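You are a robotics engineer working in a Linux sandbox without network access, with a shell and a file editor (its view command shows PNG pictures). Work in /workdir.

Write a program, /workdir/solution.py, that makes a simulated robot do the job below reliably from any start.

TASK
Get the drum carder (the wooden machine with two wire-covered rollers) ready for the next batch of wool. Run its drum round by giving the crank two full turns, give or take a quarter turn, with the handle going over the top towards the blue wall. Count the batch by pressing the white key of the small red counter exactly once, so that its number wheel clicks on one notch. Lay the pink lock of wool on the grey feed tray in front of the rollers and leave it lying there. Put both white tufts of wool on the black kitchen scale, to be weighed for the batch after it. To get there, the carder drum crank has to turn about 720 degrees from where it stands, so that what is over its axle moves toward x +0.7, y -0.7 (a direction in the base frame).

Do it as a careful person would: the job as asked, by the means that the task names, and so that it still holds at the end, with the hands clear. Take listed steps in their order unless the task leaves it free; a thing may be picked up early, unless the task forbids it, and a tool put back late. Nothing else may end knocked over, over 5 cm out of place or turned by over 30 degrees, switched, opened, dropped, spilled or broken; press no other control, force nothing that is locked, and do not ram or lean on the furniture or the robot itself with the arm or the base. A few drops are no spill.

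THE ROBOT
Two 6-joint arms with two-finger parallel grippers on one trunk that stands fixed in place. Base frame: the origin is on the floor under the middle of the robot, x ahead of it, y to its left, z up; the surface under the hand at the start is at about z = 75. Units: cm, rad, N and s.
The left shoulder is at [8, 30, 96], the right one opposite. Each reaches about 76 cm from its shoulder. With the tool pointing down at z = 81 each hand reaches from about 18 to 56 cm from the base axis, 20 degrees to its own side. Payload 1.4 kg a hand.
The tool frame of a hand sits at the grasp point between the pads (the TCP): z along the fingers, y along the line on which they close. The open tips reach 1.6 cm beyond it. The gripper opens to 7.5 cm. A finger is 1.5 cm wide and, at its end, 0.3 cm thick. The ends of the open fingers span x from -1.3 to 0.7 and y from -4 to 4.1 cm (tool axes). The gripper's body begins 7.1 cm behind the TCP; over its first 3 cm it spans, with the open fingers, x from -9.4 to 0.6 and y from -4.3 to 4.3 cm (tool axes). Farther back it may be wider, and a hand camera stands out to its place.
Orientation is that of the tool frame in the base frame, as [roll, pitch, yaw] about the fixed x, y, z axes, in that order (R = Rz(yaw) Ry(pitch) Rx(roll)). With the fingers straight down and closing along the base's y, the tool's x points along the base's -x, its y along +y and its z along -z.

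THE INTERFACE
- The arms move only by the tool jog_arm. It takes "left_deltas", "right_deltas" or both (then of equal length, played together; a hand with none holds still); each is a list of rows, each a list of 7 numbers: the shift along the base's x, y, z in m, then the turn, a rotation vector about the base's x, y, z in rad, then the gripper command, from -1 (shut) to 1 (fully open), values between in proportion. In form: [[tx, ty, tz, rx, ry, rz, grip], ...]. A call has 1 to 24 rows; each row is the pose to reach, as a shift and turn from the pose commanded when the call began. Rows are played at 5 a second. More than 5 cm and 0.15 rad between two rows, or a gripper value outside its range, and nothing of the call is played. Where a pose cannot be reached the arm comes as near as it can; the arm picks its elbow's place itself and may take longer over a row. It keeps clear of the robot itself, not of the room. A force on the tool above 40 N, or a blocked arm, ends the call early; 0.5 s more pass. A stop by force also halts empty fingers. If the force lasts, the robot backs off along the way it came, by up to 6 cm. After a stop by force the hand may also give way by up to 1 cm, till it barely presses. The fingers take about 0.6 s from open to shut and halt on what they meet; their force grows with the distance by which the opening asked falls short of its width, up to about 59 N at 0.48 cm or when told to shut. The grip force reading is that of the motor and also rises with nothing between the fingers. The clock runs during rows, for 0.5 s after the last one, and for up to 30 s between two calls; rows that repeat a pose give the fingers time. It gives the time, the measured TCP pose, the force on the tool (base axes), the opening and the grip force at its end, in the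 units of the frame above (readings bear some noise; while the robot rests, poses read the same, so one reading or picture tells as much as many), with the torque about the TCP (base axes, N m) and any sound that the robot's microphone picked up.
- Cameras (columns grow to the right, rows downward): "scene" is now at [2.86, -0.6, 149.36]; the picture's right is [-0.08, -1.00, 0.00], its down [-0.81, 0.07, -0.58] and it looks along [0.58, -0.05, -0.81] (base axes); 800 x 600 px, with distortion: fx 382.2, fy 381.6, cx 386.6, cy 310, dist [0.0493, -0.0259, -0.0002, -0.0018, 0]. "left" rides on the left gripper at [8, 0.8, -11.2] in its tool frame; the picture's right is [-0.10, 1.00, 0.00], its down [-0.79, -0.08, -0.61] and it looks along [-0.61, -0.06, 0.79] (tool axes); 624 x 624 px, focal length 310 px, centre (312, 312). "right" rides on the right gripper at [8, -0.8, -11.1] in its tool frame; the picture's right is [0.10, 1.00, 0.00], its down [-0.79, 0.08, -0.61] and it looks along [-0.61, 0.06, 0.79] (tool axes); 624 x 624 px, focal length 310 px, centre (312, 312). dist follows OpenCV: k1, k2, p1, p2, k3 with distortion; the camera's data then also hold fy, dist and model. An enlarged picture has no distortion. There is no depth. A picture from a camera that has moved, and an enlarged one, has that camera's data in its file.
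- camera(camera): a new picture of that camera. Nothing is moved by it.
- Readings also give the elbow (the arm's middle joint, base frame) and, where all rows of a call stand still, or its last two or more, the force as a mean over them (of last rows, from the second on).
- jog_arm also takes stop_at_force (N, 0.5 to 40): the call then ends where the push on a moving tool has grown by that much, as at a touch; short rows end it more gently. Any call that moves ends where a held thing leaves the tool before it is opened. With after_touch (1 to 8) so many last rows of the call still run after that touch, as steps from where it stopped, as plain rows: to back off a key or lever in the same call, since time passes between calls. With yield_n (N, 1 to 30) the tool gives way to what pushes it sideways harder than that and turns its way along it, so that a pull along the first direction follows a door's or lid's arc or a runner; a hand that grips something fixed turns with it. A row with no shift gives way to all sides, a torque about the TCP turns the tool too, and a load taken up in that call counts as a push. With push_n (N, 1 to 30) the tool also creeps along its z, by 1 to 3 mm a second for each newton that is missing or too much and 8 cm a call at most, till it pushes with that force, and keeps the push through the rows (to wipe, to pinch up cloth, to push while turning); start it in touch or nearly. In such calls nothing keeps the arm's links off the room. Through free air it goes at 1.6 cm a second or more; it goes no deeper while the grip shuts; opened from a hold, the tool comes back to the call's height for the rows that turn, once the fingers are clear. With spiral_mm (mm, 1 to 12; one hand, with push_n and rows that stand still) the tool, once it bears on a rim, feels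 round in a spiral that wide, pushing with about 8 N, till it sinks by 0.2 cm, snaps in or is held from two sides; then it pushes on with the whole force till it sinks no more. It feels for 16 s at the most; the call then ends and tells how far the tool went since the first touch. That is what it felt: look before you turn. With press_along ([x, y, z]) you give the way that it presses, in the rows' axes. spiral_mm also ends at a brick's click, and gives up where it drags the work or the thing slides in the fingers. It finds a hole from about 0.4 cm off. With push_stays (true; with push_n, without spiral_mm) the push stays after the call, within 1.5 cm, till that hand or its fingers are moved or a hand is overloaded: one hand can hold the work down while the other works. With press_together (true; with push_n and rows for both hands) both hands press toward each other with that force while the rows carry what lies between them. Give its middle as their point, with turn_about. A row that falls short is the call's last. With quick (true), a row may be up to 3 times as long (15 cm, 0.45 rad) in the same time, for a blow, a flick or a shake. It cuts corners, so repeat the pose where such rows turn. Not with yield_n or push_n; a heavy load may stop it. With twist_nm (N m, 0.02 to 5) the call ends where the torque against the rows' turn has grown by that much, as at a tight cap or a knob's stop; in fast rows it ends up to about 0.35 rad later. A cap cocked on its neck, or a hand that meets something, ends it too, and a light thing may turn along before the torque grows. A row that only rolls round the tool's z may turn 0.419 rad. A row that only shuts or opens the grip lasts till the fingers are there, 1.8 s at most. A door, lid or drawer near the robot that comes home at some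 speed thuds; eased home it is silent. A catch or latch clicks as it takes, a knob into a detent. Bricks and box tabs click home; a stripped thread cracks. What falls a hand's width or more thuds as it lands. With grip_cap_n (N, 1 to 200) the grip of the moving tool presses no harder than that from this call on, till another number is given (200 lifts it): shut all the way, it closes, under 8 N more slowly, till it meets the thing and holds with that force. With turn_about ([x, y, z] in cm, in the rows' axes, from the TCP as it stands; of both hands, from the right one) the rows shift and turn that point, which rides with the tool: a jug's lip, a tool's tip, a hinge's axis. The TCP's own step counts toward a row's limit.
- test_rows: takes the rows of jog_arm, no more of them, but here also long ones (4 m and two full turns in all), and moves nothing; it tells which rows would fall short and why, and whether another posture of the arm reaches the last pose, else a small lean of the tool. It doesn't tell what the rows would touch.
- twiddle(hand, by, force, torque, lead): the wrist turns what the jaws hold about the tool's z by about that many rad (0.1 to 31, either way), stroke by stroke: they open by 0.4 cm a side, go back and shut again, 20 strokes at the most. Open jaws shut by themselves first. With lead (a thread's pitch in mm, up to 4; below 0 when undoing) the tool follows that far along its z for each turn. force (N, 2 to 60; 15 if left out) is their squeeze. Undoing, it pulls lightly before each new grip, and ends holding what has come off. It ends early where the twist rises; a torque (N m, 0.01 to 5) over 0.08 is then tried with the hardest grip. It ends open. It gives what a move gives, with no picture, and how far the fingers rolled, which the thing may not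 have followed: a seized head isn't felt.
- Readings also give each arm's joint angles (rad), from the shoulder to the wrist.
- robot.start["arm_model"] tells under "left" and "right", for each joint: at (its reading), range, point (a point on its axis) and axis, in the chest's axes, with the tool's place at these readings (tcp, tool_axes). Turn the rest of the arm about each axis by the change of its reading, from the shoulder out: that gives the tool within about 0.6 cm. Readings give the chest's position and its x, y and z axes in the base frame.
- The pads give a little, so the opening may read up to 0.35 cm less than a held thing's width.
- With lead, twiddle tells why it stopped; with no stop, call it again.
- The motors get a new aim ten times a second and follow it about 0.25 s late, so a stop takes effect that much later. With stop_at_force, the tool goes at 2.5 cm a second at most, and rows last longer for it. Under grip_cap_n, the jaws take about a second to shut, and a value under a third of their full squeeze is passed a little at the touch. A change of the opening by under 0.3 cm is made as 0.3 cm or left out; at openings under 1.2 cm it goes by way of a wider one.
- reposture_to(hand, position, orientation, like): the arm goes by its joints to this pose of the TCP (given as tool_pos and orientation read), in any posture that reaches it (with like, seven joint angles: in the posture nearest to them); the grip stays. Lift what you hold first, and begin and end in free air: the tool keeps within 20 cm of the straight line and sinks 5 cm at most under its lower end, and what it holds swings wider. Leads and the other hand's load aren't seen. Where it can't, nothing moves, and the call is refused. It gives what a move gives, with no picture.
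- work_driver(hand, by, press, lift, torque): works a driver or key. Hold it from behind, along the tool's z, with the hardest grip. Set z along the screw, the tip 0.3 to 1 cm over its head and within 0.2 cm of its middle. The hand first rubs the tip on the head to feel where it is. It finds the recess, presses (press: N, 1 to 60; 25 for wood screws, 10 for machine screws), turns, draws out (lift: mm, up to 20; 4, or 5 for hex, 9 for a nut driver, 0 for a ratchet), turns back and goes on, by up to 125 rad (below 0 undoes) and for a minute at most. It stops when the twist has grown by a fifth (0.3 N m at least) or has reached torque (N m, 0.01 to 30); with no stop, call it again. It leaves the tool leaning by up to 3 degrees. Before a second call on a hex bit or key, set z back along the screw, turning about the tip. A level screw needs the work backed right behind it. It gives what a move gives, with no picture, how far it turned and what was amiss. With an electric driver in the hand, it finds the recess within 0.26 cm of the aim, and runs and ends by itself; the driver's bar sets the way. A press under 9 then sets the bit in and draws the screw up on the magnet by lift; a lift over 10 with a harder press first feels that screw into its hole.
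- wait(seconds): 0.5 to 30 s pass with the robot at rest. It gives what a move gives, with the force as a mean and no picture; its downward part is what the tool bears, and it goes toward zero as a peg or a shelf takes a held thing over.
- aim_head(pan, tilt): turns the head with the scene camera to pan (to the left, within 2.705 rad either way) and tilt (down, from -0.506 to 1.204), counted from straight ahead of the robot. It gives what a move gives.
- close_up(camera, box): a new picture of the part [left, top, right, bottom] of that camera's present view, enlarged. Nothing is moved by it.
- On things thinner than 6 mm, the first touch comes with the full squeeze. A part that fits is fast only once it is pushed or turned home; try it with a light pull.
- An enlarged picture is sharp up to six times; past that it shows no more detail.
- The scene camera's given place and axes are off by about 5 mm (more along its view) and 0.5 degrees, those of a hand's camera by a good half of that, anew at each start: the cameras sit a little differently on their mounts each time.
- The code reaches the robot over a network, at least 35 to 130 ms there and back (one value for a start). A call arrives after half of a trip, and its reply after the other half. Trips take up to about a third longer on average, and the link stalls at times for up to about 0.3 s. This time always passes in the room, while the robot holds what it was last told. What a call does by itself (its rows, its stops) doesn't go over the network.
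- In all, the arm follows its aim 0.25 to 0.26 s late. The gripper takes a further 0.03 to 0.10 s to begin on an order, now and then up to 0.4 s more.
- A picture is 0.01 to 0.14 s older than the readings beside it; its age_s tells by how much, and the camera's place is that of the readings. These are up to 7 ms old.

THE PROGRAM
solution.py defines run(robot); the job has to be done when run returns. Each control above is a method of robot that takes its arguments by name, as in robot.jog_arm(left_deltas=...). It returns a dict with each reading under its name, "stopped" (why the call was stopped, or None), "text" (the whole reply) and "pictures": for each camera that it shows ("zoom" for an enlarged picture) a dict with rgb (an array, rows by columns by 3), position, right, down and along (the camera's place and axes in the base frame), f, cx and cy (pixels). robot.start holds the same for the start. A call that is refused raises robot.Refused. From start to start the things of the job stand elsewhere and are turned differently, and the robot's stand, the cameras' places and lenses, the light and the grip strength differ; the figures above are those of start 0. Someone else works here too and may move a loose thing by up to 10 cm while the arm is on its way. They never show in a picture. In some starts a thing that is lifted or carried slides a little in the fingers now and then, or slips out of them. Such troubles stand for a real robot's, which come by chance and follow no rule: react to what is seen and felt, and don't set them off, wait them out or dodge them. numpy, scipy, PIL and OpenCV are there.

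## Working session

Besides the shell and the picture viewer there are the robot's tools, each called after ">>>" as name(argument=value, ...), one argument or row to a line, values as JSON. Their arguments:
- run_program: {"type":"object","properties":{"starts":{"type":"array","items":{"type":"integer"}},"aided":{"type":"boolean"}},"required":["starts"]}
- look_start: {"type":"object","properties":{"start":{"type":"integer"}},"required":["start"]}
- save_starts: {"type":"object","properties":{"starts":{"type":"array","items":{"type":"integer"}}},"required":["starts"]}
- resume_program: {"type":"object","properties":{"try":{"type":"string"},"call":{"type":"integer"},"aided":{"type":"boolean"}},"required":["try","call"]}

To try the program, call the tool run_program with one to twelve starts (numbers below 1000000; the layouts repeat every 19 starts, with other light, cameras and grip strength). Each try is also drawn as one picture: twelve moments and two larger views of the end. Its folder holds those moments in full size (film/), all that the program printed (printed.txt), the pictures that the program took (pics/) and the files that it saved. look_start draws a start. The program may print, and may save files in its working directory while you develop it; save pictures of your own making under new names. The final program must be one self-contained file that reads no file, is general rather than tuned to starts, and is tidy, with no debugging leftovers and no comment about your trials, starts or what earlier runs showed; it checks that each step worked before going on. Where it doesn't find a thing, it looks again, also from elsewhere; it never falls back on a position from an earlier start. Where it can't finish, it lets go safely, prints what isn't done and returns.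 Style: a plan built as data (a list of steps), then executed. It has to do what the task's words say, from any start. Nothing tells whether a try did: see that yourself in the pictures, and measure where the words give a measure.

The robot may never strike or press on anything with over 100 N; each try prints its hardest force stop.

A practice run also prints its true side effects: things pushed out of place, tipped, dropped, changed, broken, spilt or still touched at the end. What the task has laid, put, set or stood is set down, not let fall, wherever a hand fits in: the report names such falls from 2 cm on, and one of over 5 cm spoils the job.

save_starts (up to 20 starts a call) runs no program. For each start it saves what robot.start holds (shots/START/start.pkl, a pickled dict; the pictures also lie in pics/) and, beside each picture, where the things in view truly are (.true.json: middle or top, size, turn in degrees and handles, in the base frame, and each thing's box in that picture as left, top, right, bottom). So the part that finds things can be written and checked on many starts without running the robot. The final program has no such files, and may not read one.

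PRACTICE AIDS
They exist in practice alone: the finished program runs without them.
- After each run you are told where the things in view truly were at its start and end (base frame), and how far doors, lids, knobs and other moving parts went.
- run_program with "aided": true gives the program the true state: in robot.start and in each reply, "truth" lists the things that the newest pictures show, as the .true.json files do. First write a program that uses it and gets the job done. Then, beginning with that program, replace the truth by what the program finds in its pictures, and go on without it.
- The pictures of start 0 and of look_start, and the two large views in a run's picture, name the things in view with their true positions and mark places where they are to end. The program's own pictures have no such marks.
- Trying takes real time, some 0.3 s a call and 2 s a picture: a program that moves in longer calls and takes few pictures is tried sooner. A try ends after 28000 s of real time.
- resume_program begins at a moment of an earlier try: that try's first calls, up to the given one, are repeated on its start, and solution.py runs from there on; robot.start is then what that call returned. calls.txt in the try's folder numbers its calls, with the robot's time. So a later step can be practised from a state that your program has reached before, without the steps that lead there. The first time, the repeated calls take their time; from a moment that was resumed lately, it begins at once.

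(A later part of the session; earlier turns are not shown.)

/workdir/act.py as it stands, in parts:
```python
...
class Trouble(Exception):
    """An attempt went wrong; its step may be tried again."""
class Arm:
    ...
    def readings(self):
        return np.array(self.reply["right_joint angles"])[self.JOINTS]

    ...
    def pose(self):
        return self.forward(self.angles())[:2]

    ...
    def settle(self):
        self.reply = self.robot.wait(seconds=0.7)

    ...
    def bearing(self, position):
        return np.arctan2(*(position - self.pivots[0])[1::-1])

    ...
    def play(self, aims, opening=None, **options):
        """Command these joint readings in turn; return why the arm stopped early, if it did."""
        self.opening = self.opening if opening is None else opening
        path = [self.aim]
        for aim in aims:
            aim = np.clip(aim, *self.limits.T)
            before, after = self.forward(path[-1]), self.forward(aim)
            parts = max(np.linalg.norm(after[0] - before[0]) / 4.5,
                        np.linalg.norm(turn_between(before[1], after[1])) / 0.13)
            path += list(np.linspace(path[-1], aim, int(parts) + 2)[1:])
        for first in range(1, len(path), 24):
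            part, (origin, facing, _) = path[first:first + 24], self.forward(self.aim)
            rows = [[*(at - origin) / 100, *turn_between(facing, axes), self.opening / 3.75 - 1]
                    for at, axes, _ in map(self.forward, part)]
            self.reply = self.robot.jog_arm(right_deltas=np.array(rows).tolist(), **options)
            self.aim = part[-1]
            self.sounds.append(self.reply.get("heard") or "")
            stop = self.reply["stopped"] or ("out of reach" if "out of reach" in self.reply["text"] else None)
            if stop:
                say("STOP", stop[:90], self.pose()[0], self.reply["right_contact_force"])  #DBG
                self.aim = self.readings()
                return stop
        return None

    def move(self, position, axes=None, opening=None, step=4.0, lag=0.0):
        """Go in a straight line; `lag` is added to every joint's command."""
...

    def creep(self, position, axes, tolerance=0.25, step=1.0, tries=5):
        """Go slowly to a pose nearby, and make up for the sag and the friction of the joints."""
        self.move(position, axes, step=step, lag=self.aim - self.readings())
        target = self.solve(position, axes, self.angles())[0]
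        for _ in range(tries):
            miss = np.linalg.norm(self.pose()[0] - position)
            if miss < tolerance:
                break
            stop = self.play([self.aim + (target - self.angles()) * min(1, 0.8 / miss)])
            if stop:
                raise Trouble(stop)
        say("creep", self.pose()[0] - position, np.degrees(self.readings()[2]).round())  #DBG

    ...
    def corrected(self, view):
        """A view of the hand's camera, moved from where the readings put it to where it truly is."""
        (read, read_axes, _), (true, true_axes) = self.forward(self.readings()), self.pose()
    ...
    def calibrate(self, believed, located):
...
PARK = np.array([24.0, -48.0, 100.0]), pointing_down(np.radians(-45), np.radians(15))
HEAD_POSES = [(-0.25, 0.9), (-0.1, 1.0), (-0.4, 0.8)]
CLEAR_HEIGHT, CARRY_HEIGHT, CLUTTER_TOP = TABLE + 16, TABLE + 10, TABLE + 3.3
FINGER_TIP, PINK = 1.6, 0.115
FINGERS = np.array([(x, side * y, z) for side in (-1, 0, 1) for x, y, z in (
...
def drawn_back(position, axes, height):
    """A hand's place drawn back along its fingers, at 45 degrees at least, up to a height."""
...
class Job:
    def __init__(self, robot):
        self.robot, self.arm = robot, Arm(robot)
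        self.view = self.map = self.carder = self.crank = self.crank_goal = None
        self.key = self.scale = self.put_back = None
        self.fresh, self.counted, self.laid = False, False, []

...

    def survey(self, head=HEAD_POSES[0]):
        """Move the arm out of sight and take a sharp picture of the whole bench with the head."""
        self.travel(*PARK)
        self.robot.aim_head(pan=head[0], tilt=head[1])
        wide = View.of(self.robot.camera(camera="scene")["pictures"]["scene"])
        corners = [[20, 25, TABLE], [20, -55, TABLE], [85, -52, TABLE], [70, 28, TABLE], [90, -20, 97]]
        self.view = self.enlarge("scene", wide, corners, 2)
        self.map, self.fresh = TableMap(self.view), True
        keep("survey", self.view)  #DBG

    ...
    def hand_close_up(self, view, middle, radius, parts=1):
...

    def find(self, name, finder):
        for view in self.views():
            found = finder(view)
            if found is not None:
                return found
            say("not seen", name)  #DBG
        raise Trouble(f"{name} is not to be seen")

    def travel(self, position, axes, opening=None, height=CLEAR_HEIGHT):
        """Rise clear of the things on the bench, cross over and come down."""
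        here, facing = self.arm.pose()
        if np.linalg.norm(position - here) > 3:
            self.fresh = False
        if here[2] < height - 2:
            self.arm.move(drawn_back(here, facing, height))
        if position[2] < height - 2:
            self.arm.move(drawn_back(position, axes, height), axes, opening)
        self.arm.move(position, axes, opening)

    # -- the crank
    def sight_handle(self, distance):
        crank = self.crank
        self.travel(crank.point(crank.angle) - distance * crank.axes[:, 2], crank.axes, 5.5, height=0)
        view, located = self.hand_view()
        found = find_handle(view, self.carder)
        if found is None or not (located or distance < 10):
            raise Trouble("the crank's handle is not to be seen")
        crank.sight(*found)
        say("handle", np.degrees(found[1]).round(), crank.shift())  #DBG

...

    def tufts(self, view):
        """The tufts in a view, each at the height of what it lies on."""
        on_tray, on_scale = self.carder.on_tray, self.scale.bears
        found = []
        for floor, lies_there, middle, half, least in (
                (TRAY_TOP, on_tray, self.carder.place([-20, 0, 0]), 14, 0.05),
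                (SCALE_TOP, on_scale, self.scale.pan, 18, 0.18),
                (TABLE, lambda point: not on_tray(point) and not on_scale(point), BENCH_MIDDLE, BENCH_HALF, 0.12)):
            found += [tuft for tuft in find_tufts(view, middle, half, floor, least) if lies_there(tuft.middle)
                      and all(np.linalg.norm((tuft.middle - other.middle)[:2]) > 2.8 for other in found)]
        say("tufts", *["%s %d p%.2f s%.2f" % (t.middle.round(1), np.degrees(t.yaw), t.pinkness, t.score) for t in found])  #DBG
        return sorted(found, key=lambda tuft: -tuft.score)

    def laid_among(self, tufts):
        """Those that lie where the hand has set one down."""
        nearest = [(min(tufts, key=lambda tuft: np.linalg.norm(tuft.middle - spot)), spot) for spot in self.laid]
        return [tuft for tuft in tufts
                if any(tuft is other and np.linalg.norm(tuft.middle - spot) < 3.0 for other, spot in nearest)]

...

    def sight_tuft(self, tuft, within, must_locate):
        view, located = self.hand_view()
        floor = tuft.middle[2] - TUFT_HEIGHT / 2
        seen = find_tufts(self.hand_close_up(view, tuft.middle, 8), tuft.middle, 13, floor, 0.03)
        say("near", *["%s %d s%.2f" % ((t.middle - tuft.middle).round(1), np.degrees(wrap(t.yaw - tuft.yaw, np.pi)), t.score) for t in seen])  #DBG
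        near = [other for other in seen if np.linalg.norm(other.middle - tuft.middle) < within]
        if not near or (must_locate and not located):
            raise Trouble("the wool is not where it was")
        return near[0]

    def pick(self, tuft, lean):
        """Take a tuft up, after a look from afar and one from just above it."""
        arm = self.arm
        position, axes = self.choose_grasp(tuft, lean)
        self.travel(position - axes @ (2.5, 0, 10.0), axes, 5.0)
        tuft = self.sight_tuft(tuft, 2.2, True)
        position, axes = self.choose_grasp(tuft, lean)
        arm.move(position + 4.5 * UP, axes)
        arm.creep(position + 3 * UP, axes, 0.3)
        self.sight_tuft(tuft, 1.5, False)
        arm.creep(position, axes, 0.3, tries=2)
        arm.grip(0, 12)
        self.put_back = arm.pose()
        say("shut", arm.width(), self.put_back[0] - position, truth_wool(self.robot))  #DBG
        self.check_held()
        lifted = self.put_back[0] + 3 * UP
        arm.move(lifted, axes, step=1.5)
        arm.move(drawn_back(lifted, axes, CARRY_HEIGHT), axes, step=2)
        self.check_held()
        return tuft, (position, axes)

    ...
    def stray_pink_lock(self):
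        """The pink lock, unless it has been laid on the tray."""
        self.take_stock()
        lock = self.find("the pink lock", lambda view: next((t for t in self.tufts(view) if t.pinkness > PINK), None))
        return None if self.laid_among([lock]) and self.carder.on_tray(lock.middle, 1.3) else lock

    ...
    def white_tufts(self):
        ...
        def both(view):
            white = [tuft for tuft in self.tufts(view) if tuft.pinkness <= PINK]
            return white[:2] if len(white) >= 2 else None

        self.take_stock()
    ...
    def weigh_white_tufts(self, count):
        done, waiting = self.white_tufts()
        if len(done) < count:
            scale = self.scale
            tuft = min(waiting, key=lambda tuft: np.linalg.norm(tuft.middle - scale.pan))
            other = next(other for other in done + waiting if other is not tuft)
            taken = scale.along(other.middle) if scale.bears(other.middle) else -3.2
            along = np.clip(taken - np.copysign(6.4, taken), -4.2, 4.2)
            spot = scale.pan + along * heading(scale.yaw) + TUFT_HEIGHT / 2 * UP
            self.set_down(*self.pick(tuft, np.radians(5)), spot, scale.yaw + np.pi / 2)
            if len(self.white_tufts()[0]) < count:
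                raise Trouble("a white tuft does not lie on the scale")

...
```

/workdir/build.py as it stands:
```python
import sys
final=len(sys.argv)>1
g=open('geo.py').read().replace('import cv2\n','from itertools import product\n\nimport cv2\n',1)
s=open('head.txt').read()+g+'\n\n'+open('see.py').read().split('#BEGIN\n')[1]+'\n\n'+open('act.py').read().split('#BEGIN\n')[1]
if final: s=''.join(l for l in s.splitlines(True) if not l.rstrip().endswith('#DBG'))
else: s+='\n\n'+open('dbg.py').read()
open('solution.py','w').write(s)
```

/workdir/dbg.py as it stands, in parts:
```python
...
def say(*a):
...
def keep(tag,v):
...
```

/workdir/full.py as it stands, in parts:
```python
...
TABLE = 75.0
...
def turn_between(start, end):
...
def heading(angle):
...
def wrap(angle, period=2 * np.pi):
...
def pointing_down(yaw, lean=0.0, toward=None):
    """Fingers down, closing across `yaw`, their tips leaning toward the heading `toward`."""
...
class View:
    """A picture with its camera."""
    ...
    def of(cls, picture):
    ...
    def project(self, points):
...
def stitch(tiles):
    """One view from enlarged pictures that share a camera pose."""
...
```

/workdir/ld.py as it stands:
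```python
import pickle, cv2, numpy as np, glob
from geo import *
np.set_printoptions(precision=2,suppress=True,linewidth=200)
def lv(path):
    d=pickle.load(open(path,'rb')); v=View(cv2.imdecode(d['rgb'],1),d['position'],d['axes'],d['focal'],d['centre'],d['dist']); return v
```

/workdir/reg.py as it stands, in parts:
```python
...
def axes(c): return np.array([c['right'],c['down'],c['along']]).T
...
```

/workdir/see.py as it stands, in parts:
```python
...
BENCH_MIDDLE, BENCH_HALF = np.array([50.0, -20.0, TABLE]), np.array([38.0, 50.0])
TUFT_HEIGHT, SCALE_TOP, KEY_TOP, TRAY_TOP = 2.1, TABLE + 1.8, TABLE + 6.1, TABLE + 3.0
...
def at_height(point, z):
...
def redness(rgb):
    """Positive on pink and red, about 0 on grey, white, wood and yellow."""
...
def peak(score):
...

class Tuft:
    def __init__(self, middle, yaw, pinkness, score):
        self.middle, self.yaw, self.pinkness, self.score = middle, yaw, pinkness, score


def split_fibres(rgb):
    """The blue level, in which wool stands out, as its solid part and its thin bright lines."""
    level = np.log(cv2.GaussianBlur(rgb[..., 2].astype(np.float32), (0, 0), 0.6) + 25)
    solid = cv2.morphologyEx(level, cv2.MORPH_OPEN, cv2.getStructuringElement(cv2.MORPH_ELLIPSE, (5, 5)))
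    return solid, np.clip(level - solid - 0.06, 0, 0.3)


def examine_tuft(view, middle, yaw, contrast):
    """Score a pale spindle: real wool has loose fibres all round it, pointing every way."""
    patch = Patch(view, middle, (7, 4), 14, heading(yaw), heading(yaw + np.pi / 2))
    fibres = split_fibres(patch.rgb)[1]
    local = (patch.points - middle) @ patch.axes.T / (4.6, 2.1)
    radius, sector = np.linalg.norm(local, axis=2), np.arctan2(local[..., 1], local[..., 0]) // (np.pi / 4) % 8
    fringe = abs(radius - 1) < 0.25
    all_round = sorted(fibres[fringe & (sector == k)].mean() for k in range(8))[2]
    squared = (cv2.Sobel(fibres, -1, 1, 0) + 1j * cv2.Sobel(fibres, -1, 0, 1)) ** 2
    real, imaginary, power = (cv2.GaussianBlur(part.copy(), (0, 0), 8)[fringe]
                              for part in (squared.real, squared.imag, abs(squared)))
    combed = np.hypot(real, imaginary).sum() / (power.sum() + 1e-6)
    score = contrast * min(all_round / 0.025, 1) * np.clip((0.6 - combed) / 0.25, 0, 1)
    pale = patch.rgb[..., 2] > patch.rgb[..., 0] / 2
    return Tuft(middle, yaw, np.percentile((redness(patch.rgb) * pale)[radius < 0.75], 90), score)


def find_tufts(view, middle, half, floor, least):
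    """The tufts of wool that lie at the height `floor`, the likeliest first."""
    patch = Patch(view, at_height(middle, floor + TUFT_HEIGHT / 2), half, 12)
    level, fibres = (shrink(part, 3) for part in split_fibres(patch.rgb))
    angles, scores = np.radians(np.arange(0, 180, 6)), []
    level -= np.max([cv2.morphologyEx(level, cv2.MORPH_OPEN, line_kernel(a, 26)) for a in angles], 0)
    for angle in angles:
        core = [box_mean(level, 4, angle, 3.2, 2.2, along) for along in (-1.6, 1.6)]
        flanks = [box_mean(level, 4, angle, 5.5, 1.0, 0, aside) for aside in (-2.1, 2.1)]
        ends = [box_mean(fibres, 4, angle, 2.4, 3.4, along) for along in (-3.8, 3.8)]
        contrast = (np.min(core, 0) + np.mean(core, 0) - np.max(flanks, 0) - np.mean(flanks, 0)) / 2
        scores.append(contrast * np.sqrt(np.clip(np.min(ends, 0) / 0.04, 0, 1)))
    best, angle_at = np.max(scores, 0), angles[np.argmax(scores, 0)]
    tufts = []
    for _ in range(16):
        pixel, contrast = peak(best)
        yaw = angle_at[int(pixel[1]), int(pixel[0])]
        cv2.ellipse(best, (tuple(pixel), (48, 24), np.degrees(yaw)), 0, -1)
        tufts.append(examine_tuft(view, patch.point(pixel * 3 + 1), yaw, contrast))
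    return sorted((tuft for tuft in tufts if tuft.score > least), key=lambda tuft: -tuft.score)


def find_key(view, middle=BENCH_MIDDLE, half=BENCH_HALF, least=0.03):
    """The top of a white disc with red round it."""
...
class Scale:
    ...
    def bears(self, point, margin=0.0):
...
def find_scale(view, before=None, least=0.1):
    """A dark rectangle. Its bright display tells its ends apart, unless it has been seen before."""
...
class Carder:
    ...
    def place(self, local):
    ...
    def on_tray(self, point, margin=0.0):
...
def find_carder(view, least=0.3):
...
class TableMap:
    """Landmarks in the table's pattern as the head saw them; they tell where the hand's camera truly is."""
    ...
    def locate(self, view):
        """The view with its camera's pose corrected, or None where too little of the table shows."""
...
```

View /workdir/o.png

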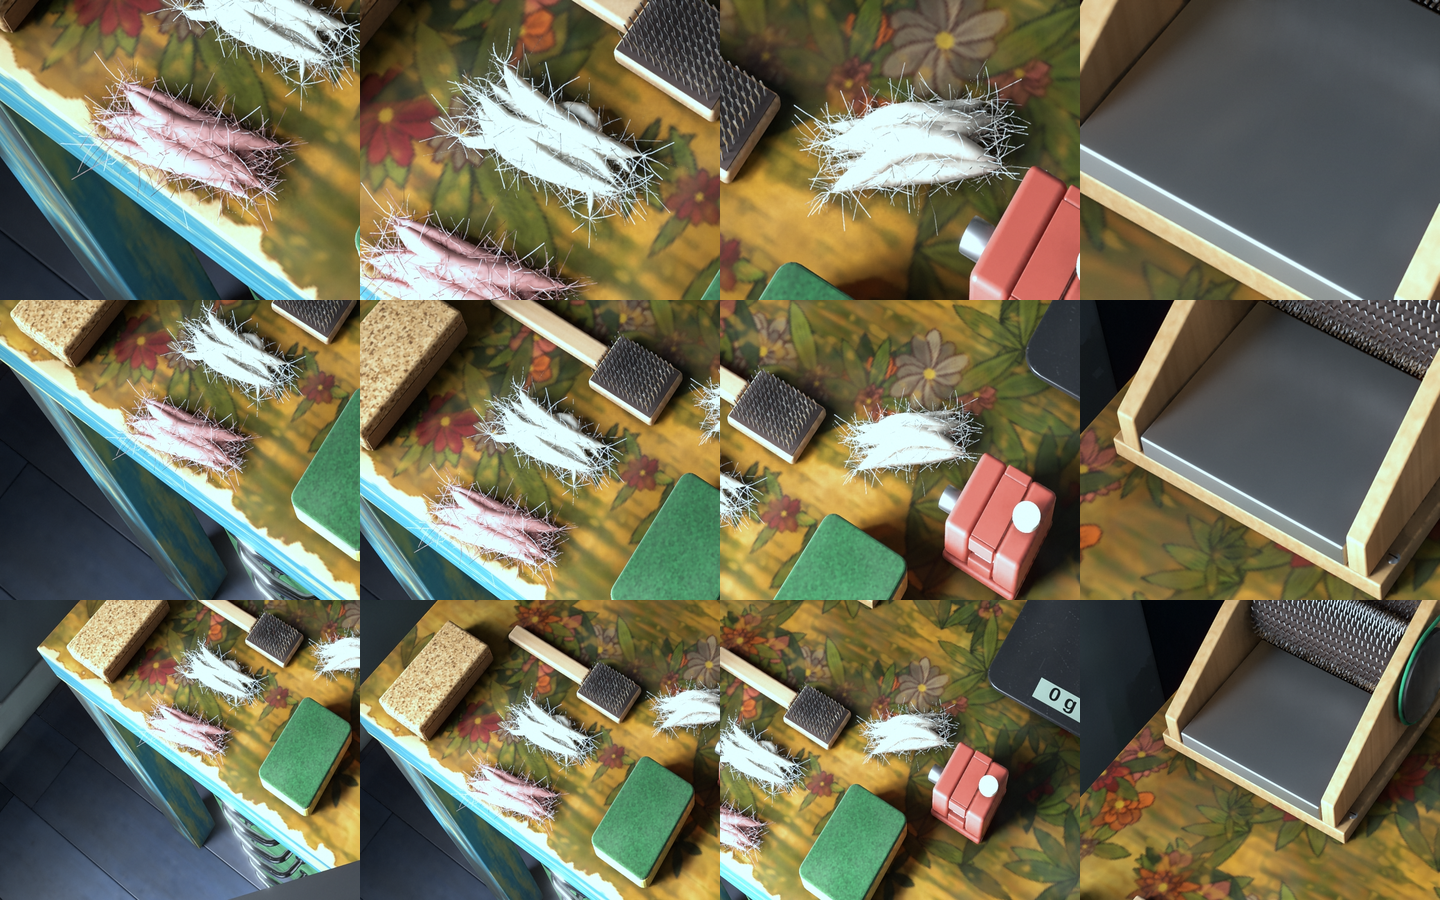

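```bash
cd /workdir && python - <<'EOF'
s=open('see.py').read()
old=s[s.index('class Tuft:'):s.index('def split_fibres')]
s=s.replace(old,'''class Tuft:
    """`hint` tells how much it stands out; `score` also asks for loose fibres on all sides, which glare can hide."""

    def __init__(self, middle, yaw, pinkness, hint, score):
        self.middle, self.yaw, self.pinkness, self.hint, self.score = middle, yaw, pinkness, hint, score


''')
s=s.replace('''    all_round = sorted(fibres[fringe & (sector == k)].mean() for k in range(8))[2]
''','''    sides = np.minimum(sorted(fibres[fringe & (sector == k)].mean() / 0.025 for k in range(8)), 1)
''')
s=s.replace('''    score = contrast * min(all_round / 0.025, 1) * np.clip((0.6 - combed) / 0.25, 0, 1)
    pale = patch.rgb[..., 2] > patch.rgb[..., 0] / 2
    return Tuft(middle, yaw, np.percentile((redness(patch.rgb) * pale)[radius < 0.75], 90), score)
''','''    contrast *= np.clip((0.6 - combed) / 0.25, 0, 1)
    pale = patch.rgb[..., 2] > patch.rgb[..., 0] / 2
    pinkness = np.percentile((redness(patch.rgb) * pale)[radius < 0.75], 90)
    return Tuft(middle, yaw, pinkness, contrast * sides[4], contrast * sides[2])
''')
s=s.replace('''def find_tufts(view, middle, half, floor, least):
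    """The tufts of wool that lie at the height `floor`, the likeliest first."""''','''def find_tufts(view, middle, half, floor):
    """What might be tufts of wool lying at the height `floor`, the likeliest first."""''')
s=s.replace("np.clip(np.min(ends, 0) / 0.04, 0, 1)","np.clip(np.min(ends, 0) / 0.04, 0.12, 1)")
s=s.replace("    return sorted((tuft for tuft in tufts if tuft.score > least), key=lambda tuft: -tuft.score)","    return sorted(tufts, key=lambda tuft: -tuft.hint)")
open('see.py','w').write(s)
EOF
cat > f5.py <<'EOF'
import see,sys,glob
see.say=lambda *a:None
from see import *
from ld import lv
from multiprocessing import Pool
cv2.setNumThreads(1)
def job(f):
    v=lv(f); c=find_carder(v); s=find_scale(v)
    if c is None or s is None: return f,[]
    out=[]
    for floor,there,mid,half in ((TRAY_TOP,c.on_tray,c.place([-20,0,0]),14),(SCALE_TOP,s.bears,s.pan,18),(TABLE,lambda p:not c.on_tray(p) and not s.bears(p),BENCH_MIDDLE,BENCH_HALF)):
        out+=[t for t in find_tufts(v,mid,half,floor) if there(t.middle) and all(np.linalg.norm((t.middle-o.middle)[:2])>2.8 for o in out)]
    return f,sorted(out,key=lambda t:-t.hint)[:6]
fs=[]
for d in sorted(glob.glob('runs/02[13]_*')):
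    g=sorted(glob.glob(d+'/v*_survey.pkl')); fs+=[g[1],g[len(g)//2],g[-1]]
with Pool(8) as p:
    for f,o in p.map(job,fs):
        print(f[5:20],' '.join('(%d,%d)%.2f/%.2f'%(*t.middle[:2].round(),t.hint,t.score) for t in o))
EOF
nproc; time python f5.py
```

```text
2
021_start12/v05 (37,-19)0.79/0.79 (38,-2)0.58/0.58 (31,-1)0.46/0.29 (82,-51)0.01/0.01 (37,-9)0.01/0.01 (45,-49)0.00/0.00
021_start12/v14 (37,-19)0.79/0.79 (38,-2)0.53/0.53 (59,-15)0.19/0.13 (82,-51)0.01/0.01 (63,-15)0.01/0.00 (63,-19)0.01/0.01
021_start12/v22 (36,-38)0.63/0.61 (41,-46)0.57/0.57 (59,-15)0.21/0.13 (32,-36)0.16/0.13 (41,-40)0.07/0.01 (36,-45)0.05/0.03
021_start20/v05 (39,-9)0.75/0.75 (41,7)0.73/0.73 (37,11)0.61/0.61 (32,-12)0.09/0.01 (48,4)0.05/0.01 (43,1)0.04/0.00
021_start20/v19 (40,7)0.70/0.70 (39,-9)0.70/0.70 (63,-4)0.27/0.27 (32,-12)0.09/0.02 (43,1)0.08/0.01 (48,4)0.05/0.02
021_start20/v36 (43,-32)0.64/0.64 (49,-37)0.57/0.57 (64,-4)0.27/0.27 (42,-27)0.09/0.01 (44,-36)0.06/0.06 (48,4)0.02/0.01
021_start21/v07 (37,-7)0.71/0.71 (40,7)0.69/0.69 (36,11)0.59/0.59 (31,-11)0.16/0.09 (47,4)0.04/0.01 (42,1)0.03/0.00
021_start21/v16 (37,-7)0.71/0.71 (40,7)0.58/0.58 (61,-4)0.28/0.27 (31,-11)0.13/0.13 (47,4)0.04/0.01 (63,-10)0.03/0.01
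021_start21/v24 (42,-31)0.72/0.72 (46,-36)0.49/0.49 (61,-4)0.29/0.24 (42,-35)0.05/0.05 (46,-32)0.05/0.03 (39,-28)0.03/0.01
021_start22/v05 (43,9)0.82/0.82 (39,-8)0.66/0.66 (36,12)0.45/0.45 (47,5)0.20/0.05 (41,4)0.03/0.01 (86,-37)0.02/0.01
021_start22/v14 (43,9)0.82/0.82 (39,-8)0.66/0.66 (36,12)0.45/0.45 (47,5)0.20/0.05 (46,23)0.04/0.01 (41,3)0.03/0.02
021_start22/v31 (39,-28)0.73/0.73 (44,-35)0.71/0.71 (61,-5)0.37/0.37 (36,-25)0.13/0.13 (43,-30)0.08/0.05 (64,-11)0.06/0.03
021_start4/v07_ (37,-8)0.81/0.81 (40,5)0.74/0.74 (36,11)0.68/0.68 (31,-12)0.11/0.01 (46,4)0.05/0.00 (33,-68)0.02/0.00
021_start4/v16_ (37,-8)0.81/0.81 (39,5)0.68/0.68 (62,-5)0.38/0.38 (31,-12)0.11/0.01 (46,4)0.04/0.00 (63,-10)0.03/0.01
021_start4/v24_ (46,-35)0.61/0.61 (39,-28)0.53/0.53 (62,-5)0.38/0.38 (44,-28)0.07/0.03 (37,-25)0.05/0.03 (42,-31)0.03/0.02
021_start7/v05_ (40,0)0.71/0.71 (39,-14)0.70/0.70 (37,5)0.46/0.46 (37,-33)0.05/0.04 (42,-7)0.03/0.01 (47,-3)0.01/0.00
021_start7/v14_ (39,-14)0.68/0.68 (40,0)0.58/0.58 (62,-12)0.29/0.23 (37,-33)0.04/0.04 (42,-7)0.03/0.01 (66,-16)0.02/0.00
021_start7/v22_ (40,-36)0.61/0.61 (47,-42)0.48/0.48 (62,-12)0.27/0.20 (37,-33)0.14/0.10 (41,-41)0.04/0.02 (65,-16)0.01/0.01
023_start20/v05 (39,-9)0.75/0.75 (41,7)0.73/0.73 (37,11)0.61/0.61 (32,-12)0.08/0.01 (48,4)0.05/0.01 (43,1)0.03/0.01
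023_start20/v16 (39,-9)0.73/0.73 (41,7)0.62/0.62 (64,-4)0.28/0.28 (32,-12)0.08/0.02 (43,1)0.03/0.00 (48,4)0.02/0.01
023_start20/v28 (48,-35)0.66/0.66 (42,-31)0.63/0.63 (64,-4)0.28/0.28 (46,-31)0.07/0.07 (41,-26)0.06/0.04 (48,4)0.02/0.01
023_start22/v05 (43,9)0.80/0.80 (39,-8)0.66/0.66 (36,12)0.47/0.43 (47,5)0.17/0.06 (41,3)0.03/0.02 (31,-67)0.01/0.00
023_start22/v16 (43,9)0.73/0.73 (39,-8)0.64/0.64 (61,-5)0.36/0.32 (47,5)0.17/0.05 (63,-10)0.05/0.02 (31,-66)0.02/0.00
023_start22/v28 (40,-31)0.75/0.75 (45,-35)0.69/0.69 (61,-5)0.36/0.32 (44,-31)0.09/0.09 (47,5)0.08/0.01 (41,-35)0.06/0.05
023_start24/v05 (39,-9)0.46/0.40 (41,7)0.40/0.35 (32,-12)0.04/0.01 (43,1)0.03/0.00 (48,4)0.03/0.01 (52,8)0.00/0.00
023_start24/v25 (41,14)0.56/0.56 (41,6)0.50/0.50 (39,-10)0.44/0.44 (48,4)0.03/0.01 (43,1)0.02/0.00 (31,-13)0.01/0.01
023_start24/v50 (42,-31)0.51/0.48 (45,-37)0.47/0.47 (64,-4)0.16/0.16 (41,-27)0.02/0.00 (48,4)0.02/0.00 (32,-68)0.00/0.00
023_start25/v05 (40,-8)0.74/0.74 (41,7)0.59/0.59 (37,11)0.52/0.52 (43,2)0.03/0.00 (48,4)0.03/0.00 (26,-43)0.01/0.00
023_start25/v16 (40,-8)0.75/0.75 (41,7)0.52/0.52 (63,-5)0.25/0.19 (65,-10)0.04/0.02 (48,4)0.03/0.01 (69,-5)0.03/0.00
023_start25/v28 (42,-31)0.68/0.68 (48,-35)0.56/0.56 (63,-5)0.25/0.20 (46,-31)0.07/0.07 (43,-35)0.07/0.05 (65,-10)0.04/0.02
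023_start26/v05 (40,-15)0.56/0.56 (41,-1)0.51/0.51 (38,5)0.43/0.43 (37,-34)0.04/0.03 (42,-7)0.03/0.02 (48,-4)0.01/0.00
023_start26/v44 (40,-15)0.54/0.54 (41,-1)0.45/0.29 (64,-12)0.11/0.06 (37,-34)0.02/0.02 (48,-4)0.01/0.00 (66,-16)0.01/0.00
023_start26/v80 (40,-15)0.54/0.54 (41,-1)0.46/0.40 (64,-12)0.09/0.03 (42,-7)0.03/0.03 (37,-34)0.02/0.02 (48,-4)0.01/0.00
023_start27/v05 (42,7)0.80/0.80 (40,-9)0.78/0.78 (37,10)0.64/0.64 (42,-4)0.04/0.01 (51,7)0.00/0.00 (38,-26)0.00/0.00
023_start27/v16 (40,-9)0.79/0.79 (41,6)0.78/0.78 (65,-4)0.11/0.07 (42,-4)0.07/0.01 (38,-26)0.00/0.00 (51,7)0.00/0.00
023_start27/v28 (47,-37)0.57/0.57 (43,-31)0.47/0.47 (65,-4)0.12/0.08 (38,-30)0.05/0.00 (44,-34)0.01/0.00 (41,-28)0.01/0.00
023_start28/v05 (41,-11)0.73/0.73 (44,8)0.67/0.67 (37,10)0.64/0.64 (37,-13)0.04/0.02 (49,4)0.02/0.01 (44,1)0.01/0.00
023_start28/v16 (41,-11)0.71/0.71 (44,8)0.60/0.60 (64,-5)0.20/0.09 (37,-13)0.04/0.02 (49,4)0.02/0.01 (44,1)0.01/0.00
023_start28/v28 (43,-30)0.63/0.63 (47,-36)0.52/0.52 (64,-5)0.19/0.09 (45,-33)0.05/0.00 (38,-32)0.03/0.01 (41,-28)0.03/0.01
023_start31/v05 (38,-20)0.84/0.84 (33,-1)0.69/0.69 (40,-3)0.64/0.64 (84,-51)0.03/0.01 (75,-20)0.03/0.03 (34,-37)0.02/0.01
023_start31/v16 (38,-20)0.83/0.83 (40,-3)0.59/0.59 (59,-16)0.36/0.36 (84,-51)0.04/0.01 (75,-20)0.03/0.03 (34,-37)0.02/0.01
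023_start31/v28 (38,-42)0.70/0.70 (43,-46)0.61/0.61 (60,-16)0.36/0.36 (42,-42)0.06/0.06 (39,-45)0.06/0.04 (36,-39)0.05/0.04
real	2m11.946s
user	4m18.814s
sys	0m2.531s
```

```bash
cd /workdir && cat > f6.py <<'EOF'
import see,sys,glob
see.say=lambda *a:None
from see import *
from ld import lv
for f in ['v01','v05','v10','v17','v18']:
    v=lv('runs/023_start24/%s_survey.pkl'%f)
    print(f,' '.join('(%.1f,%.1f,%d)%.2f/%.2f'%(*t.middle[:2],np.degrees(t.yaw),t.hint,t.score) for t in find_tufts(v,BENCH_MIDDLE,BENCH_HALF,TABLE)))
    print('   local',' '.join('(%.1f,%.1f,%d)%.2f/%.2f'%(*t.middle[:2],np.degrees(t.yaw),t.hint,t.score) for t in find_tufts(v,np.array([35,11,0]),14,TABLE)[:4]))
EOF
python f6.py
```

```text
v01 (39.1,-9.4,78)0.47/0.42 (40.6,6.6,48)0.40/0.36 (35.1,10.6,42)0.07/0.05 (31.6,-12.4,12)0.04/0.01 (42.6,0.8,12)0.03/0.00 (47.6,3.6,48)0.03/0.01 (56.8,12.6,72)0.00/0.00 (25.1,-43.9,54)0.00/0.00 (37.6,-27.7,59)0.00/0.00 (23.3,-55.9,126)0.00/0.00 (20.6,-41.4,59)0.00/0.00 (87.8,-39.9,0)0.00/0.00 (39.3,-55.4,66)0.00/0.00 (22.1,-60.4,138)0.00/0.00 (32.1,-68.4,108)0.00/0.00 (31.6,-15.7,132)0.00/0.00
   local (40.6,6.6,48)0.40/0.36 (35.1,10.6,42)0.07/0.05 (34.6,3.6,0)0.04/0.00 (37.1,-2.9,90)0.02/0.01
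v05 (39.1,-9.4,78)0.46/0.40 (40.6,6.6,48)0.40/0.35 (31.6,-12.4,12)0.04/0.01 (42.6,0.8,12)0.03/0.00 (47.6,3.6,48)0.03/0.01 (51.8,8.1,42)0.00/0.00 (25.1,-43.9,54)0.00/0.00 (87.8,-38.9,0)0.00/0.00 (32.1,-68.4,108)0.00/0.00 (37.6,-27.7,59)0.00/0.00 (23.3,-55.9,126)0.00/0.00 (20.6,-41.4,59)0.00/0.00 (22.1,-60.4,138)0.00/0.00 (39.3,-55.4,66)0.00/0.00 (31.6,-15.7,132)0.00/0.00 (44.1,-49.7,12)0.00/0.00
   local (40.6,6.6,48)0.40/0.35 (35.1,10.6,42)0.07/0.05 (34.6,3.6,0)0.04/0.00 (37.1,-2.9,90)0.02/0.01
v10 (39.1,-9.4,78)0.46/0.40 (40.6,6.6,48)0.40/0.35 (35.1,10.6,42)0.07/0.05 (31.6,-12.4,12)0.03/0.01 (42.6,0.8,12)0.03/0.00 (47.6,3.6,48)0.03/0.01 (31.3,-65.2,96)0.01/0.00 (87.8,-38.9,0)0.00/0.00 (25.1,-43.9,54)0.00/0.00 (37.6,-27.7,59)0.00/0.00 (23.3,-55.9,126)0.00/0.00 (20.6,-41.4,59)0.00/0.00 (39.3,-55.4,66)0.00/0.00 (21.3,-59.7,144)0.00/0.00 (31.3,-15.7,132)0.00/0.00 (44.1,-49.7,12)0.00/0.00
   local (40.6,6.6,48)0.40/0.35 (35.1,10.6,42)0.07/0.05 (34.6,3.6,0)0.04/0.00 (37.1,-2.9,90)0.02/0.01
v17 (39.1,-9.4,78)0.48/0.48 (40.6,6.6,48)0.42/0.41 (42.8,0.8,6)0.04/0.00 (47.6,3.6,48)0.02/0.00 (37.6,-27.7,59)0.00/0.00 (51.8,8.1,48)0.00/0.00 (56.3,-51.9,18)0.00/0.00 (25.1,-43.9,54)0.00/0.00 (23.6,-57.2,126)0.00/0.00 (20.6,-41.4,59)0.00/0.00 (87.8,-39.7,0)0.00/0.00 (30.3,-13.2,24)0.00/0.00 (87.8,-59.7,0)0.00/0.00 (44.3,-49.7,12)0.00/0.00 (39.8,-66.7,138)0.00/0.00 (31.8,-15.9,132)0.00/0.00
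   local (40.6,6.6,48)0.42/0.41 (35.3,10.6,48)0.08/0.04 (34.3,3.3,0)0.04/0.00 (37.1,-2.9,90)0.03/0.02
v18 (39.1,-9.4,78)0.49/0.49 (40.6,6.6,54)0.45/0.45 (35.8,11.6,48)0.11/0.04 (42.8,0.8,12)0.05/0.01 (47.6,3.8,48)0.04/0.01 (31.1,-12.7,18)0.00/0.00 (56.1,-51.9,29)0.00/0.00 (52.1,7.8,42)0.00/0.00 (24.8,-43.7,54)0.00/0.00 (87.8,-38.4,0)0.00/0.00 (37.6,-27.4,59)0.00/0.00 (20.6,-41.2,59)0.00/0.00 (24.8,-60.7,119)0.00/0.00 (34.6,-50.7,54)0.00/0.00 (44.1,-49.4,12)0.00/0.00 (23.1,-55.2,132)0.00/0.00
   local (40.6,6.6,54)0.45/0.45 (35.8,11.6,48)0.11/0.04 (34.3,3.6,0)0.04/0.01 (37.1,-2.9,90)0.03/0.01
```

```bash
cd /workdir && python - <<'EOF'
s=open('see.py').read()
s=s.replace("    for _ in range(16):\n        pixel, contrast = peak(best)","    for _ in range(30):\n        pixel, contrast = peak(best)")
open('see.py','w').write(s)

s=open('act.py').read()
s=s.replace('''            stop = self.reply["stopped"] or ("out of reach" if "out of reach" in self.reply["text"] else None)
            if stop:
                say("STOP", stop[:90], self.pose()[0], self.reply["right_contact_force"])  #DBG
                self.aim = self.readings()
                return stop
''','''            if "out of reach" in self.reply["text"]: say("REACH", self.reply.get("right hand out of reach, approached as far as the arm can"))  #DBG
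            if self.reply["stopped"]:
                say("STOP", self.reply["stopped"][:90], self.pose()[0], self.reply["right_contact_force"])  #DBG
                self.aim = self.readings()
                return self.reply["stopped"]
''')
s=s.replace('''    def creep(self, position''','''    def fly(self, position, axes, opening=None, step=4.0):
        """Move through free air. If the hand ends far off, take its command from where it rests and go again."""
        for _ in range(3):
            self.move(position, axes, opening, step)
            say("fly", self.pose()[0] - position, "%.2f" % np.linalg.norm(turn_between(self.pose()[1], axes)))  #DBG
            if np.linalg.norm(self.pose()[0] - position) < 2.2:
                return
            self.settle()
            self.aim = self.readings()
        raise Trouble("the hand does not get to where it is sent")

    def creep(self, position''')
a=s.index('    def survey(self');b=s.index('    def find(self, name')
s=s[:a]+'''    def survey(self, pan, tilt, parts):
        """Move the arm out of sight and take a sharp picture of the whole bench with the head."""
        self.travel(*PARK)
        self.robot.aim_head(pan=pan, tilt=tilt)
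        self.snap("scene")
        self.view = self.enlarge(BENCH_CORNERS, parts)
        self.map, self.fresh = TableMap(self.view), True
        keep("survey", self.view)  #DBG

    def snap(self, camera):
        self.camera, self.wide = camera, View.of(self.robot.camera(camera=camera)["pictures"][camera])

    def enlarge(self, points, parts):
        """The part of the last picture that holds these points, put together from `parts` by `parts` close-ups."""
        size, pixels = np.array(self.wide.rgb.shape[1::-1]), self.wide.project(points)
        low = np.clip(pixels.min(0), 0, size - 60)
        step = (np.clip(pixels.max(0), low + 60, size) - low) / parts
        boxes = [np.clip([low + step * cell - 4, low + step * cell + step + 4], 0, size).astype(int)
                 for cell in product(range(parts), repeat=2)]
        view = stitch([View.of(self.robot.close_up(camera=self.camera, box=box.ravel().tolist())["pictures"]["zoom"])
                       for box in boxes])
        return self.arm.corrected(view) if self.camera == "right" else view

    def close_up(self, middle, radius, parts=1):
        near = self.enlarge([middle + radius * heading(angle) for angle in np.radians(range(0, 360, 45))], parts)
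        keep("near", near)  #DBG
        return near

    def hand_view(self):
        """A picture from the hand, and whether the table's pattern in it could correct the arm's readings."""
        self.arm.settle()
        self.snap("right")
        view = self.arm.corrected(self.wide)
        located = self.map.locate(view)
        keep("hand", located or view)  #DBG
        if located is None:
            say("NOREG")  #DBG
            return view, False
        self.arm.calibrate(view, located)
        return located, True

    def views(self):
        """The bench from the head, from the head turned and in finer parts, then from the hand high above it."""
        if not self.fresh:
            self.survey(-0.25, 0.9, 2)
        yield self.view
        for pan, tilt, parts in ((-0.1, 1.0, 4), (-0.4, 0.8, 3)):
            self.survey(pan, tilt, parts)
            yield self.view
        for y in (5.0, -15.0, -35.0):
            position = np.array([38.0, y, TABLE + 20])
            self.travel(position, pointing_down(self.arm.bearing(position), np.radians(15)), 7.5)
            self.hand_view()
            yield self.close_up(at_height(position, TABLE), 20, 2)

'''+s[b:]
s=s.replace('''            self.arm.move(drawn_back(here, facing, height))
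        if position[2] < height - 2:
            self.arm.move(drawn_back(position, axes, height), axes, opening)
        self.arm.move(position, axes, opening)
''','''            self.arm.fly(drawn_back(here, facing, height), facing)
        if position[2] < height - 2:
            self.arm.fly(drawn_back(position, axes, height), axes, opening)
        self.arm.fly(position, axes, opening)
''')
s=s.replace('''HEAD_POSES = [(-0.25, 0.9), (-0.1, 1.0), (-0.4, 0.8)]
''','''BENCH_CORNERS = [[20, 25, TABLE], [20, -55, TABLE], [85, -52, TABLE], [70, 28, TABLE], [90, -20, TABLE + 22]]
''')
s=s.replace("FINGER_TIP, PINK = 1.6, 0.115","FINGER_TIP = 1.6")
s=s.replace('''        self.view = self.map = self.carder = self.crank = self.crank_goal = None
        self.key = self.scale = self.put_back = None
''','''        self.camera = self.wide = self.view = self.map = None
        self.carder = self.crank = self.crank_goal = self.key = self.scale = self.put_back = None
''')
s=s.replace('''            view, located = self.hand_view()
            key = find_key(self.hand_close_up(view, key, 3.2), key, 3.2, 0.015)''','''            located = self.hand_view()[1]
            key = find_key(self.close_up(key, 3.2), key, 3.2, 0.015)''')
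a=s.index('    def tufts(self, view)');b=s.index('    def laid_among')
s=s[:a]+'''    def candidates(self, view):
        """What might be wool in a view, each at the height of what it lies on, the likeliest first."""
        on_tray, on_scale = self.carder.on_tray, self.scale.bears
        found = []
        for floor, lies_there, middle, half in (
                (TRAY_TOP, on_tray, self.carder.place([-20, 0, 0]), 14),
                (SCALE_TOP, on_scale, self.scale.pan, 18),
                (TABLE, lambda point: not on_tray(point) and not on_scale(point), BENCH_MIDDLE, BENCH_HALF)):
            found += [tuft for tuft in find_tufts(view, middle, half, floor) if lies_there(tuft.middle)]
        return sorted((tuft for tuft in found if tuft.hint > 0.01), key=lambda tuft: -tuft.hint)

    def examine(self, tuft, radius):
        """What might be wool in a close-up round a tuft's place, with its distance from that place."""
        seen = find_tufts(self.close_up(tuft.middle, radius), tuft.middle, 13, tuft.middle[2] - TUFT_HEIGHT / 2)
        say("near", tuft.middle, "%.2f:" % tuft.hint, *["%s %d h%.2f s%.2f p%.2f" % ((t.middle - tuft.middle)[:2], np.degrees(wrap(t.yaw - tuft.yaw, np.pi)), t.hint, t.score, t.pinkness) for t in seen[:4] if t.hint > 0.02 and t.gap(tuft) < 4])  #DBG
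        return seen

    def tufts(self, view):
        """The pink lock, or None, and the white tufts in a view. Each is confirmed in a close-up of its own."""
        found = []
        for candidate in self.candidates(view)[:10]:
            if len(found) < 3 and all(candidate.gap(other) > 2.2 for other in found):
                found += [tuft for tuft in self.examine(candidate, 7.5) if tuft.score > 0.2 and tuft.gap(candidate) < 2.2
                          and all(tuft.gap(other) > 2.2 for other in found)][:1]
        say("tufts", *["%s %d p%.2f s%.2f" % (t.middle.round(1), np.degrees(t.yaw), t.pinkness, t.score) for t in found])  #DBG
        found.sort(key=lambda tuft: -tuft.pinkness)
        tints = [tuft.pinkness for tuft in found] + [0.05, 0.05]
        return (found[0], found[1:]) if tints[0] > tints[1] + 0.1 else (None, found)

'''+s[b:]
s=s.replace('''        """What might be wool in a close-up round a tuft's place, with its distance from that place."""''','''        """What might be wool in a close-up round a tuft's place."""''')
a=s.index('    def sight_tuft');b=s.index('    def pick(self')
s=s[:a]+'''    def sight_tuft(self, tuft, within, must_locate):
        located = self.hand_view()[1]
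        near = [other for other in self.examine(tuft, 8) if other.hint > 0.04 and other.gap(tuft) < within]
        if not near or (must_locate and not located):
            raise Trouble("the wool is not where it was")
        return near[0]

'''+s[b:]
s=s.replace('''lambda view: next((t for t in self.tufts(view) if t.pinkness > PINK), None))''','''lambda view: self.tufts(view)[0])''')
s=s.replace('''            white = [tuft for tuft in self.tufts(view) if tuft.pinkness <= PINK]
            return white[:2] if len(white) >= 2 else None
''','''            white = self.tufts(view)[1]
            return white if len(white) == 2 else None
''')
s=s.replace("np.copysign(6.4, taken), -4.2, 4.2)","np.copysign(6.0, taken), -4.2, 4.2)").replace("else -3.2\n","else -2.8\n")
s=s.replace('''        arm.move(drawn_back(lifted, axes, CARRY_HEIGHT), axes, step=2)''','''        arm.fly(drawn_back(lifted, axes, CARRY_HEIGHT), axes, step=2)''')
s=s.replace("CLEAR_HEIGHT, CARRY_HEIGHT, CLUTTER_TOP = TABLE + 16, TABLE + 10,","CLEAR_HEIGHT, CARRY_HEIGHT, CLUTTER_TOP = TABLE + 16, TABLE + 11,")
open('act.py','w').write(s)
s=open('see.py').read()
s=s.replace('''pinkness, hint, score


''','''pinkness, hint, score

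    def gap(self, other):
        return np.linalg.norm((self.middle - other.middle)[:2])


''',1) if False else s.replace('''= middle, yaw, pinkness, hint, score
''','''= middle, yaw, pinkness, hint, score

    def gap(self, other):
        return np.linalg.norm((self.middle - other.middle)[:2])
''')
open('see.py','w').write(s)
EOF
python build.py && python -c "import solution" && cat > f7.py <<'EOF'
import see,sys,glob,re
see.say=lambda *a:None
from see import *
from ld import lv
# hover views: the hint at the place that the far view gave
for d in sorted(glob.glob('runs/02[13]_*'))+['runs/017_start4']:
    fs=sorted(glob.glob(d+'/v*.pkl')); kinds=[f.split('_')[-1][:-4] for f in fs]; out=[]
    for i in range(9,len(fs)-3):
        if kinds[i:i+4]==['hand','near','hand','near'] and kinds[i-1]=='survey':
            a,b=lv(fs[i+1]),lv(fs[i+3])
            if a.rgb.shape[0]>700: continue
            ray=a.axes@np.r_[(np.array(a.rgb.shape[1::-1])/2-a.centre)/a.focal,1]; m=a.position+ray*(76-a.position[2])/ray[2]
            t=[t for t in find_tufts(a,m,13,TABLE) if np.linalg.norm(t.middle-m)<4][0]
            n=[o for o in find_tufts(b,t.middle,13,TABLE) if o.gap(t)<1.5]
            out.append('%.2f>%s'%(t.hint,'%.2f'%n[0].hint if n else '-'))
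    print(d,*out)
EOF
python f7.py
```

```text
runs/021_start12
runs/021_start20
runs/021_start21
runs/021_start22
runs/021_start4
runs/021_start7
runs/023_start20 0.45>0.31 0.73>0.59 0.67>0.61
runs/023_start22 0.50>0.41 0.75>0.67 0.51>0.54
runs/023_start24 0.59>0.30 0.39>0.39 0.75>0.51
runs/023_start25 0.40>0.16 0.55>0.48 0.64>0.43
runs/023_start26 0.25>- 0.58>0.40 0.34>0.03 0.36>0.05 0.36>0.03 0.35>0.04 0.32>0.04 0.33>0.04 0.36>0.04 0.34>0.04
runs/023_start27 0.41>0.25 0.78>0.57 0.72>0.63
runs/023_start28 0.41>0.31 0.69>0.65 0.61>0.56
runs/023_start31 0.59>0.45 0.75>0.68 0.60>0.52
runs/017_start4
```

```bash
cd /workdir && python - <<'EOF'
s=open('act.py').read()
a=s.index('    def sight_tuft');b=s.index('    def pick(self')
s=s[:a]+'''    def sight_tuft(self, tuft, within):
        """The tuft as the hand sees it. Where glare hides it, the head has to find it at that place a second time."""
        near = [other for other in self.examine(tuft, 8) if other.hint > 0.06 and other.gap(tuft) < within]
        if near:
            return near[0]
        missed, self.missed = self.missed, tuft
        if missed is None or missed.gap(tuft) > 1.2:
            raise Trouble("the wool is not where it was")
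        return tuft

'''+s[b:]
s=s.replace('''        tuft = self.sight_tuft(tuft, 2.2, True)
''','''        if not self.hand_view()[1]:
            raise Trouble("the hand's camera cannot tell where it is")
        tuft = self.sight_tuft(tuft, 2.2)
''')
s=s.replace('''        self.sight_tuft(tuft, 1.5, False)
''','''        self.hand_view()
        self.sight_tuft(tuft, 1.5)
''')
s=s.replace("self.scale = self.put_back = None","self.scale = self.missed = self.put_back = None")
open('act.py','w').write(s)
EOF
python build.py && python -c "import solution"; grep -c NOREG runs/02[13]_*/trace.txt | tr '\n' ' '
```

```text
runs/021_start12/trace.txt:0 runs/021_start20/trace.txt:0 runs/021_start21/trace.txt:0 runs/021_start22/trace.txt:0 runs/021_start4/trace.txt:0 runs/021_start7/trace.txt:0 runs/023_start20/trace.txt:0 runs/023_start22/trace.txt:0 runs/023_start24/trace.txt:0 runs/023_start25/trace.txt:0 runs/023_start26/trace.txt:0 runs/023_start27/trace.txt:0 runs/023_start28/trace.txt:0 runs/023_start31/trace.txt:0 
```

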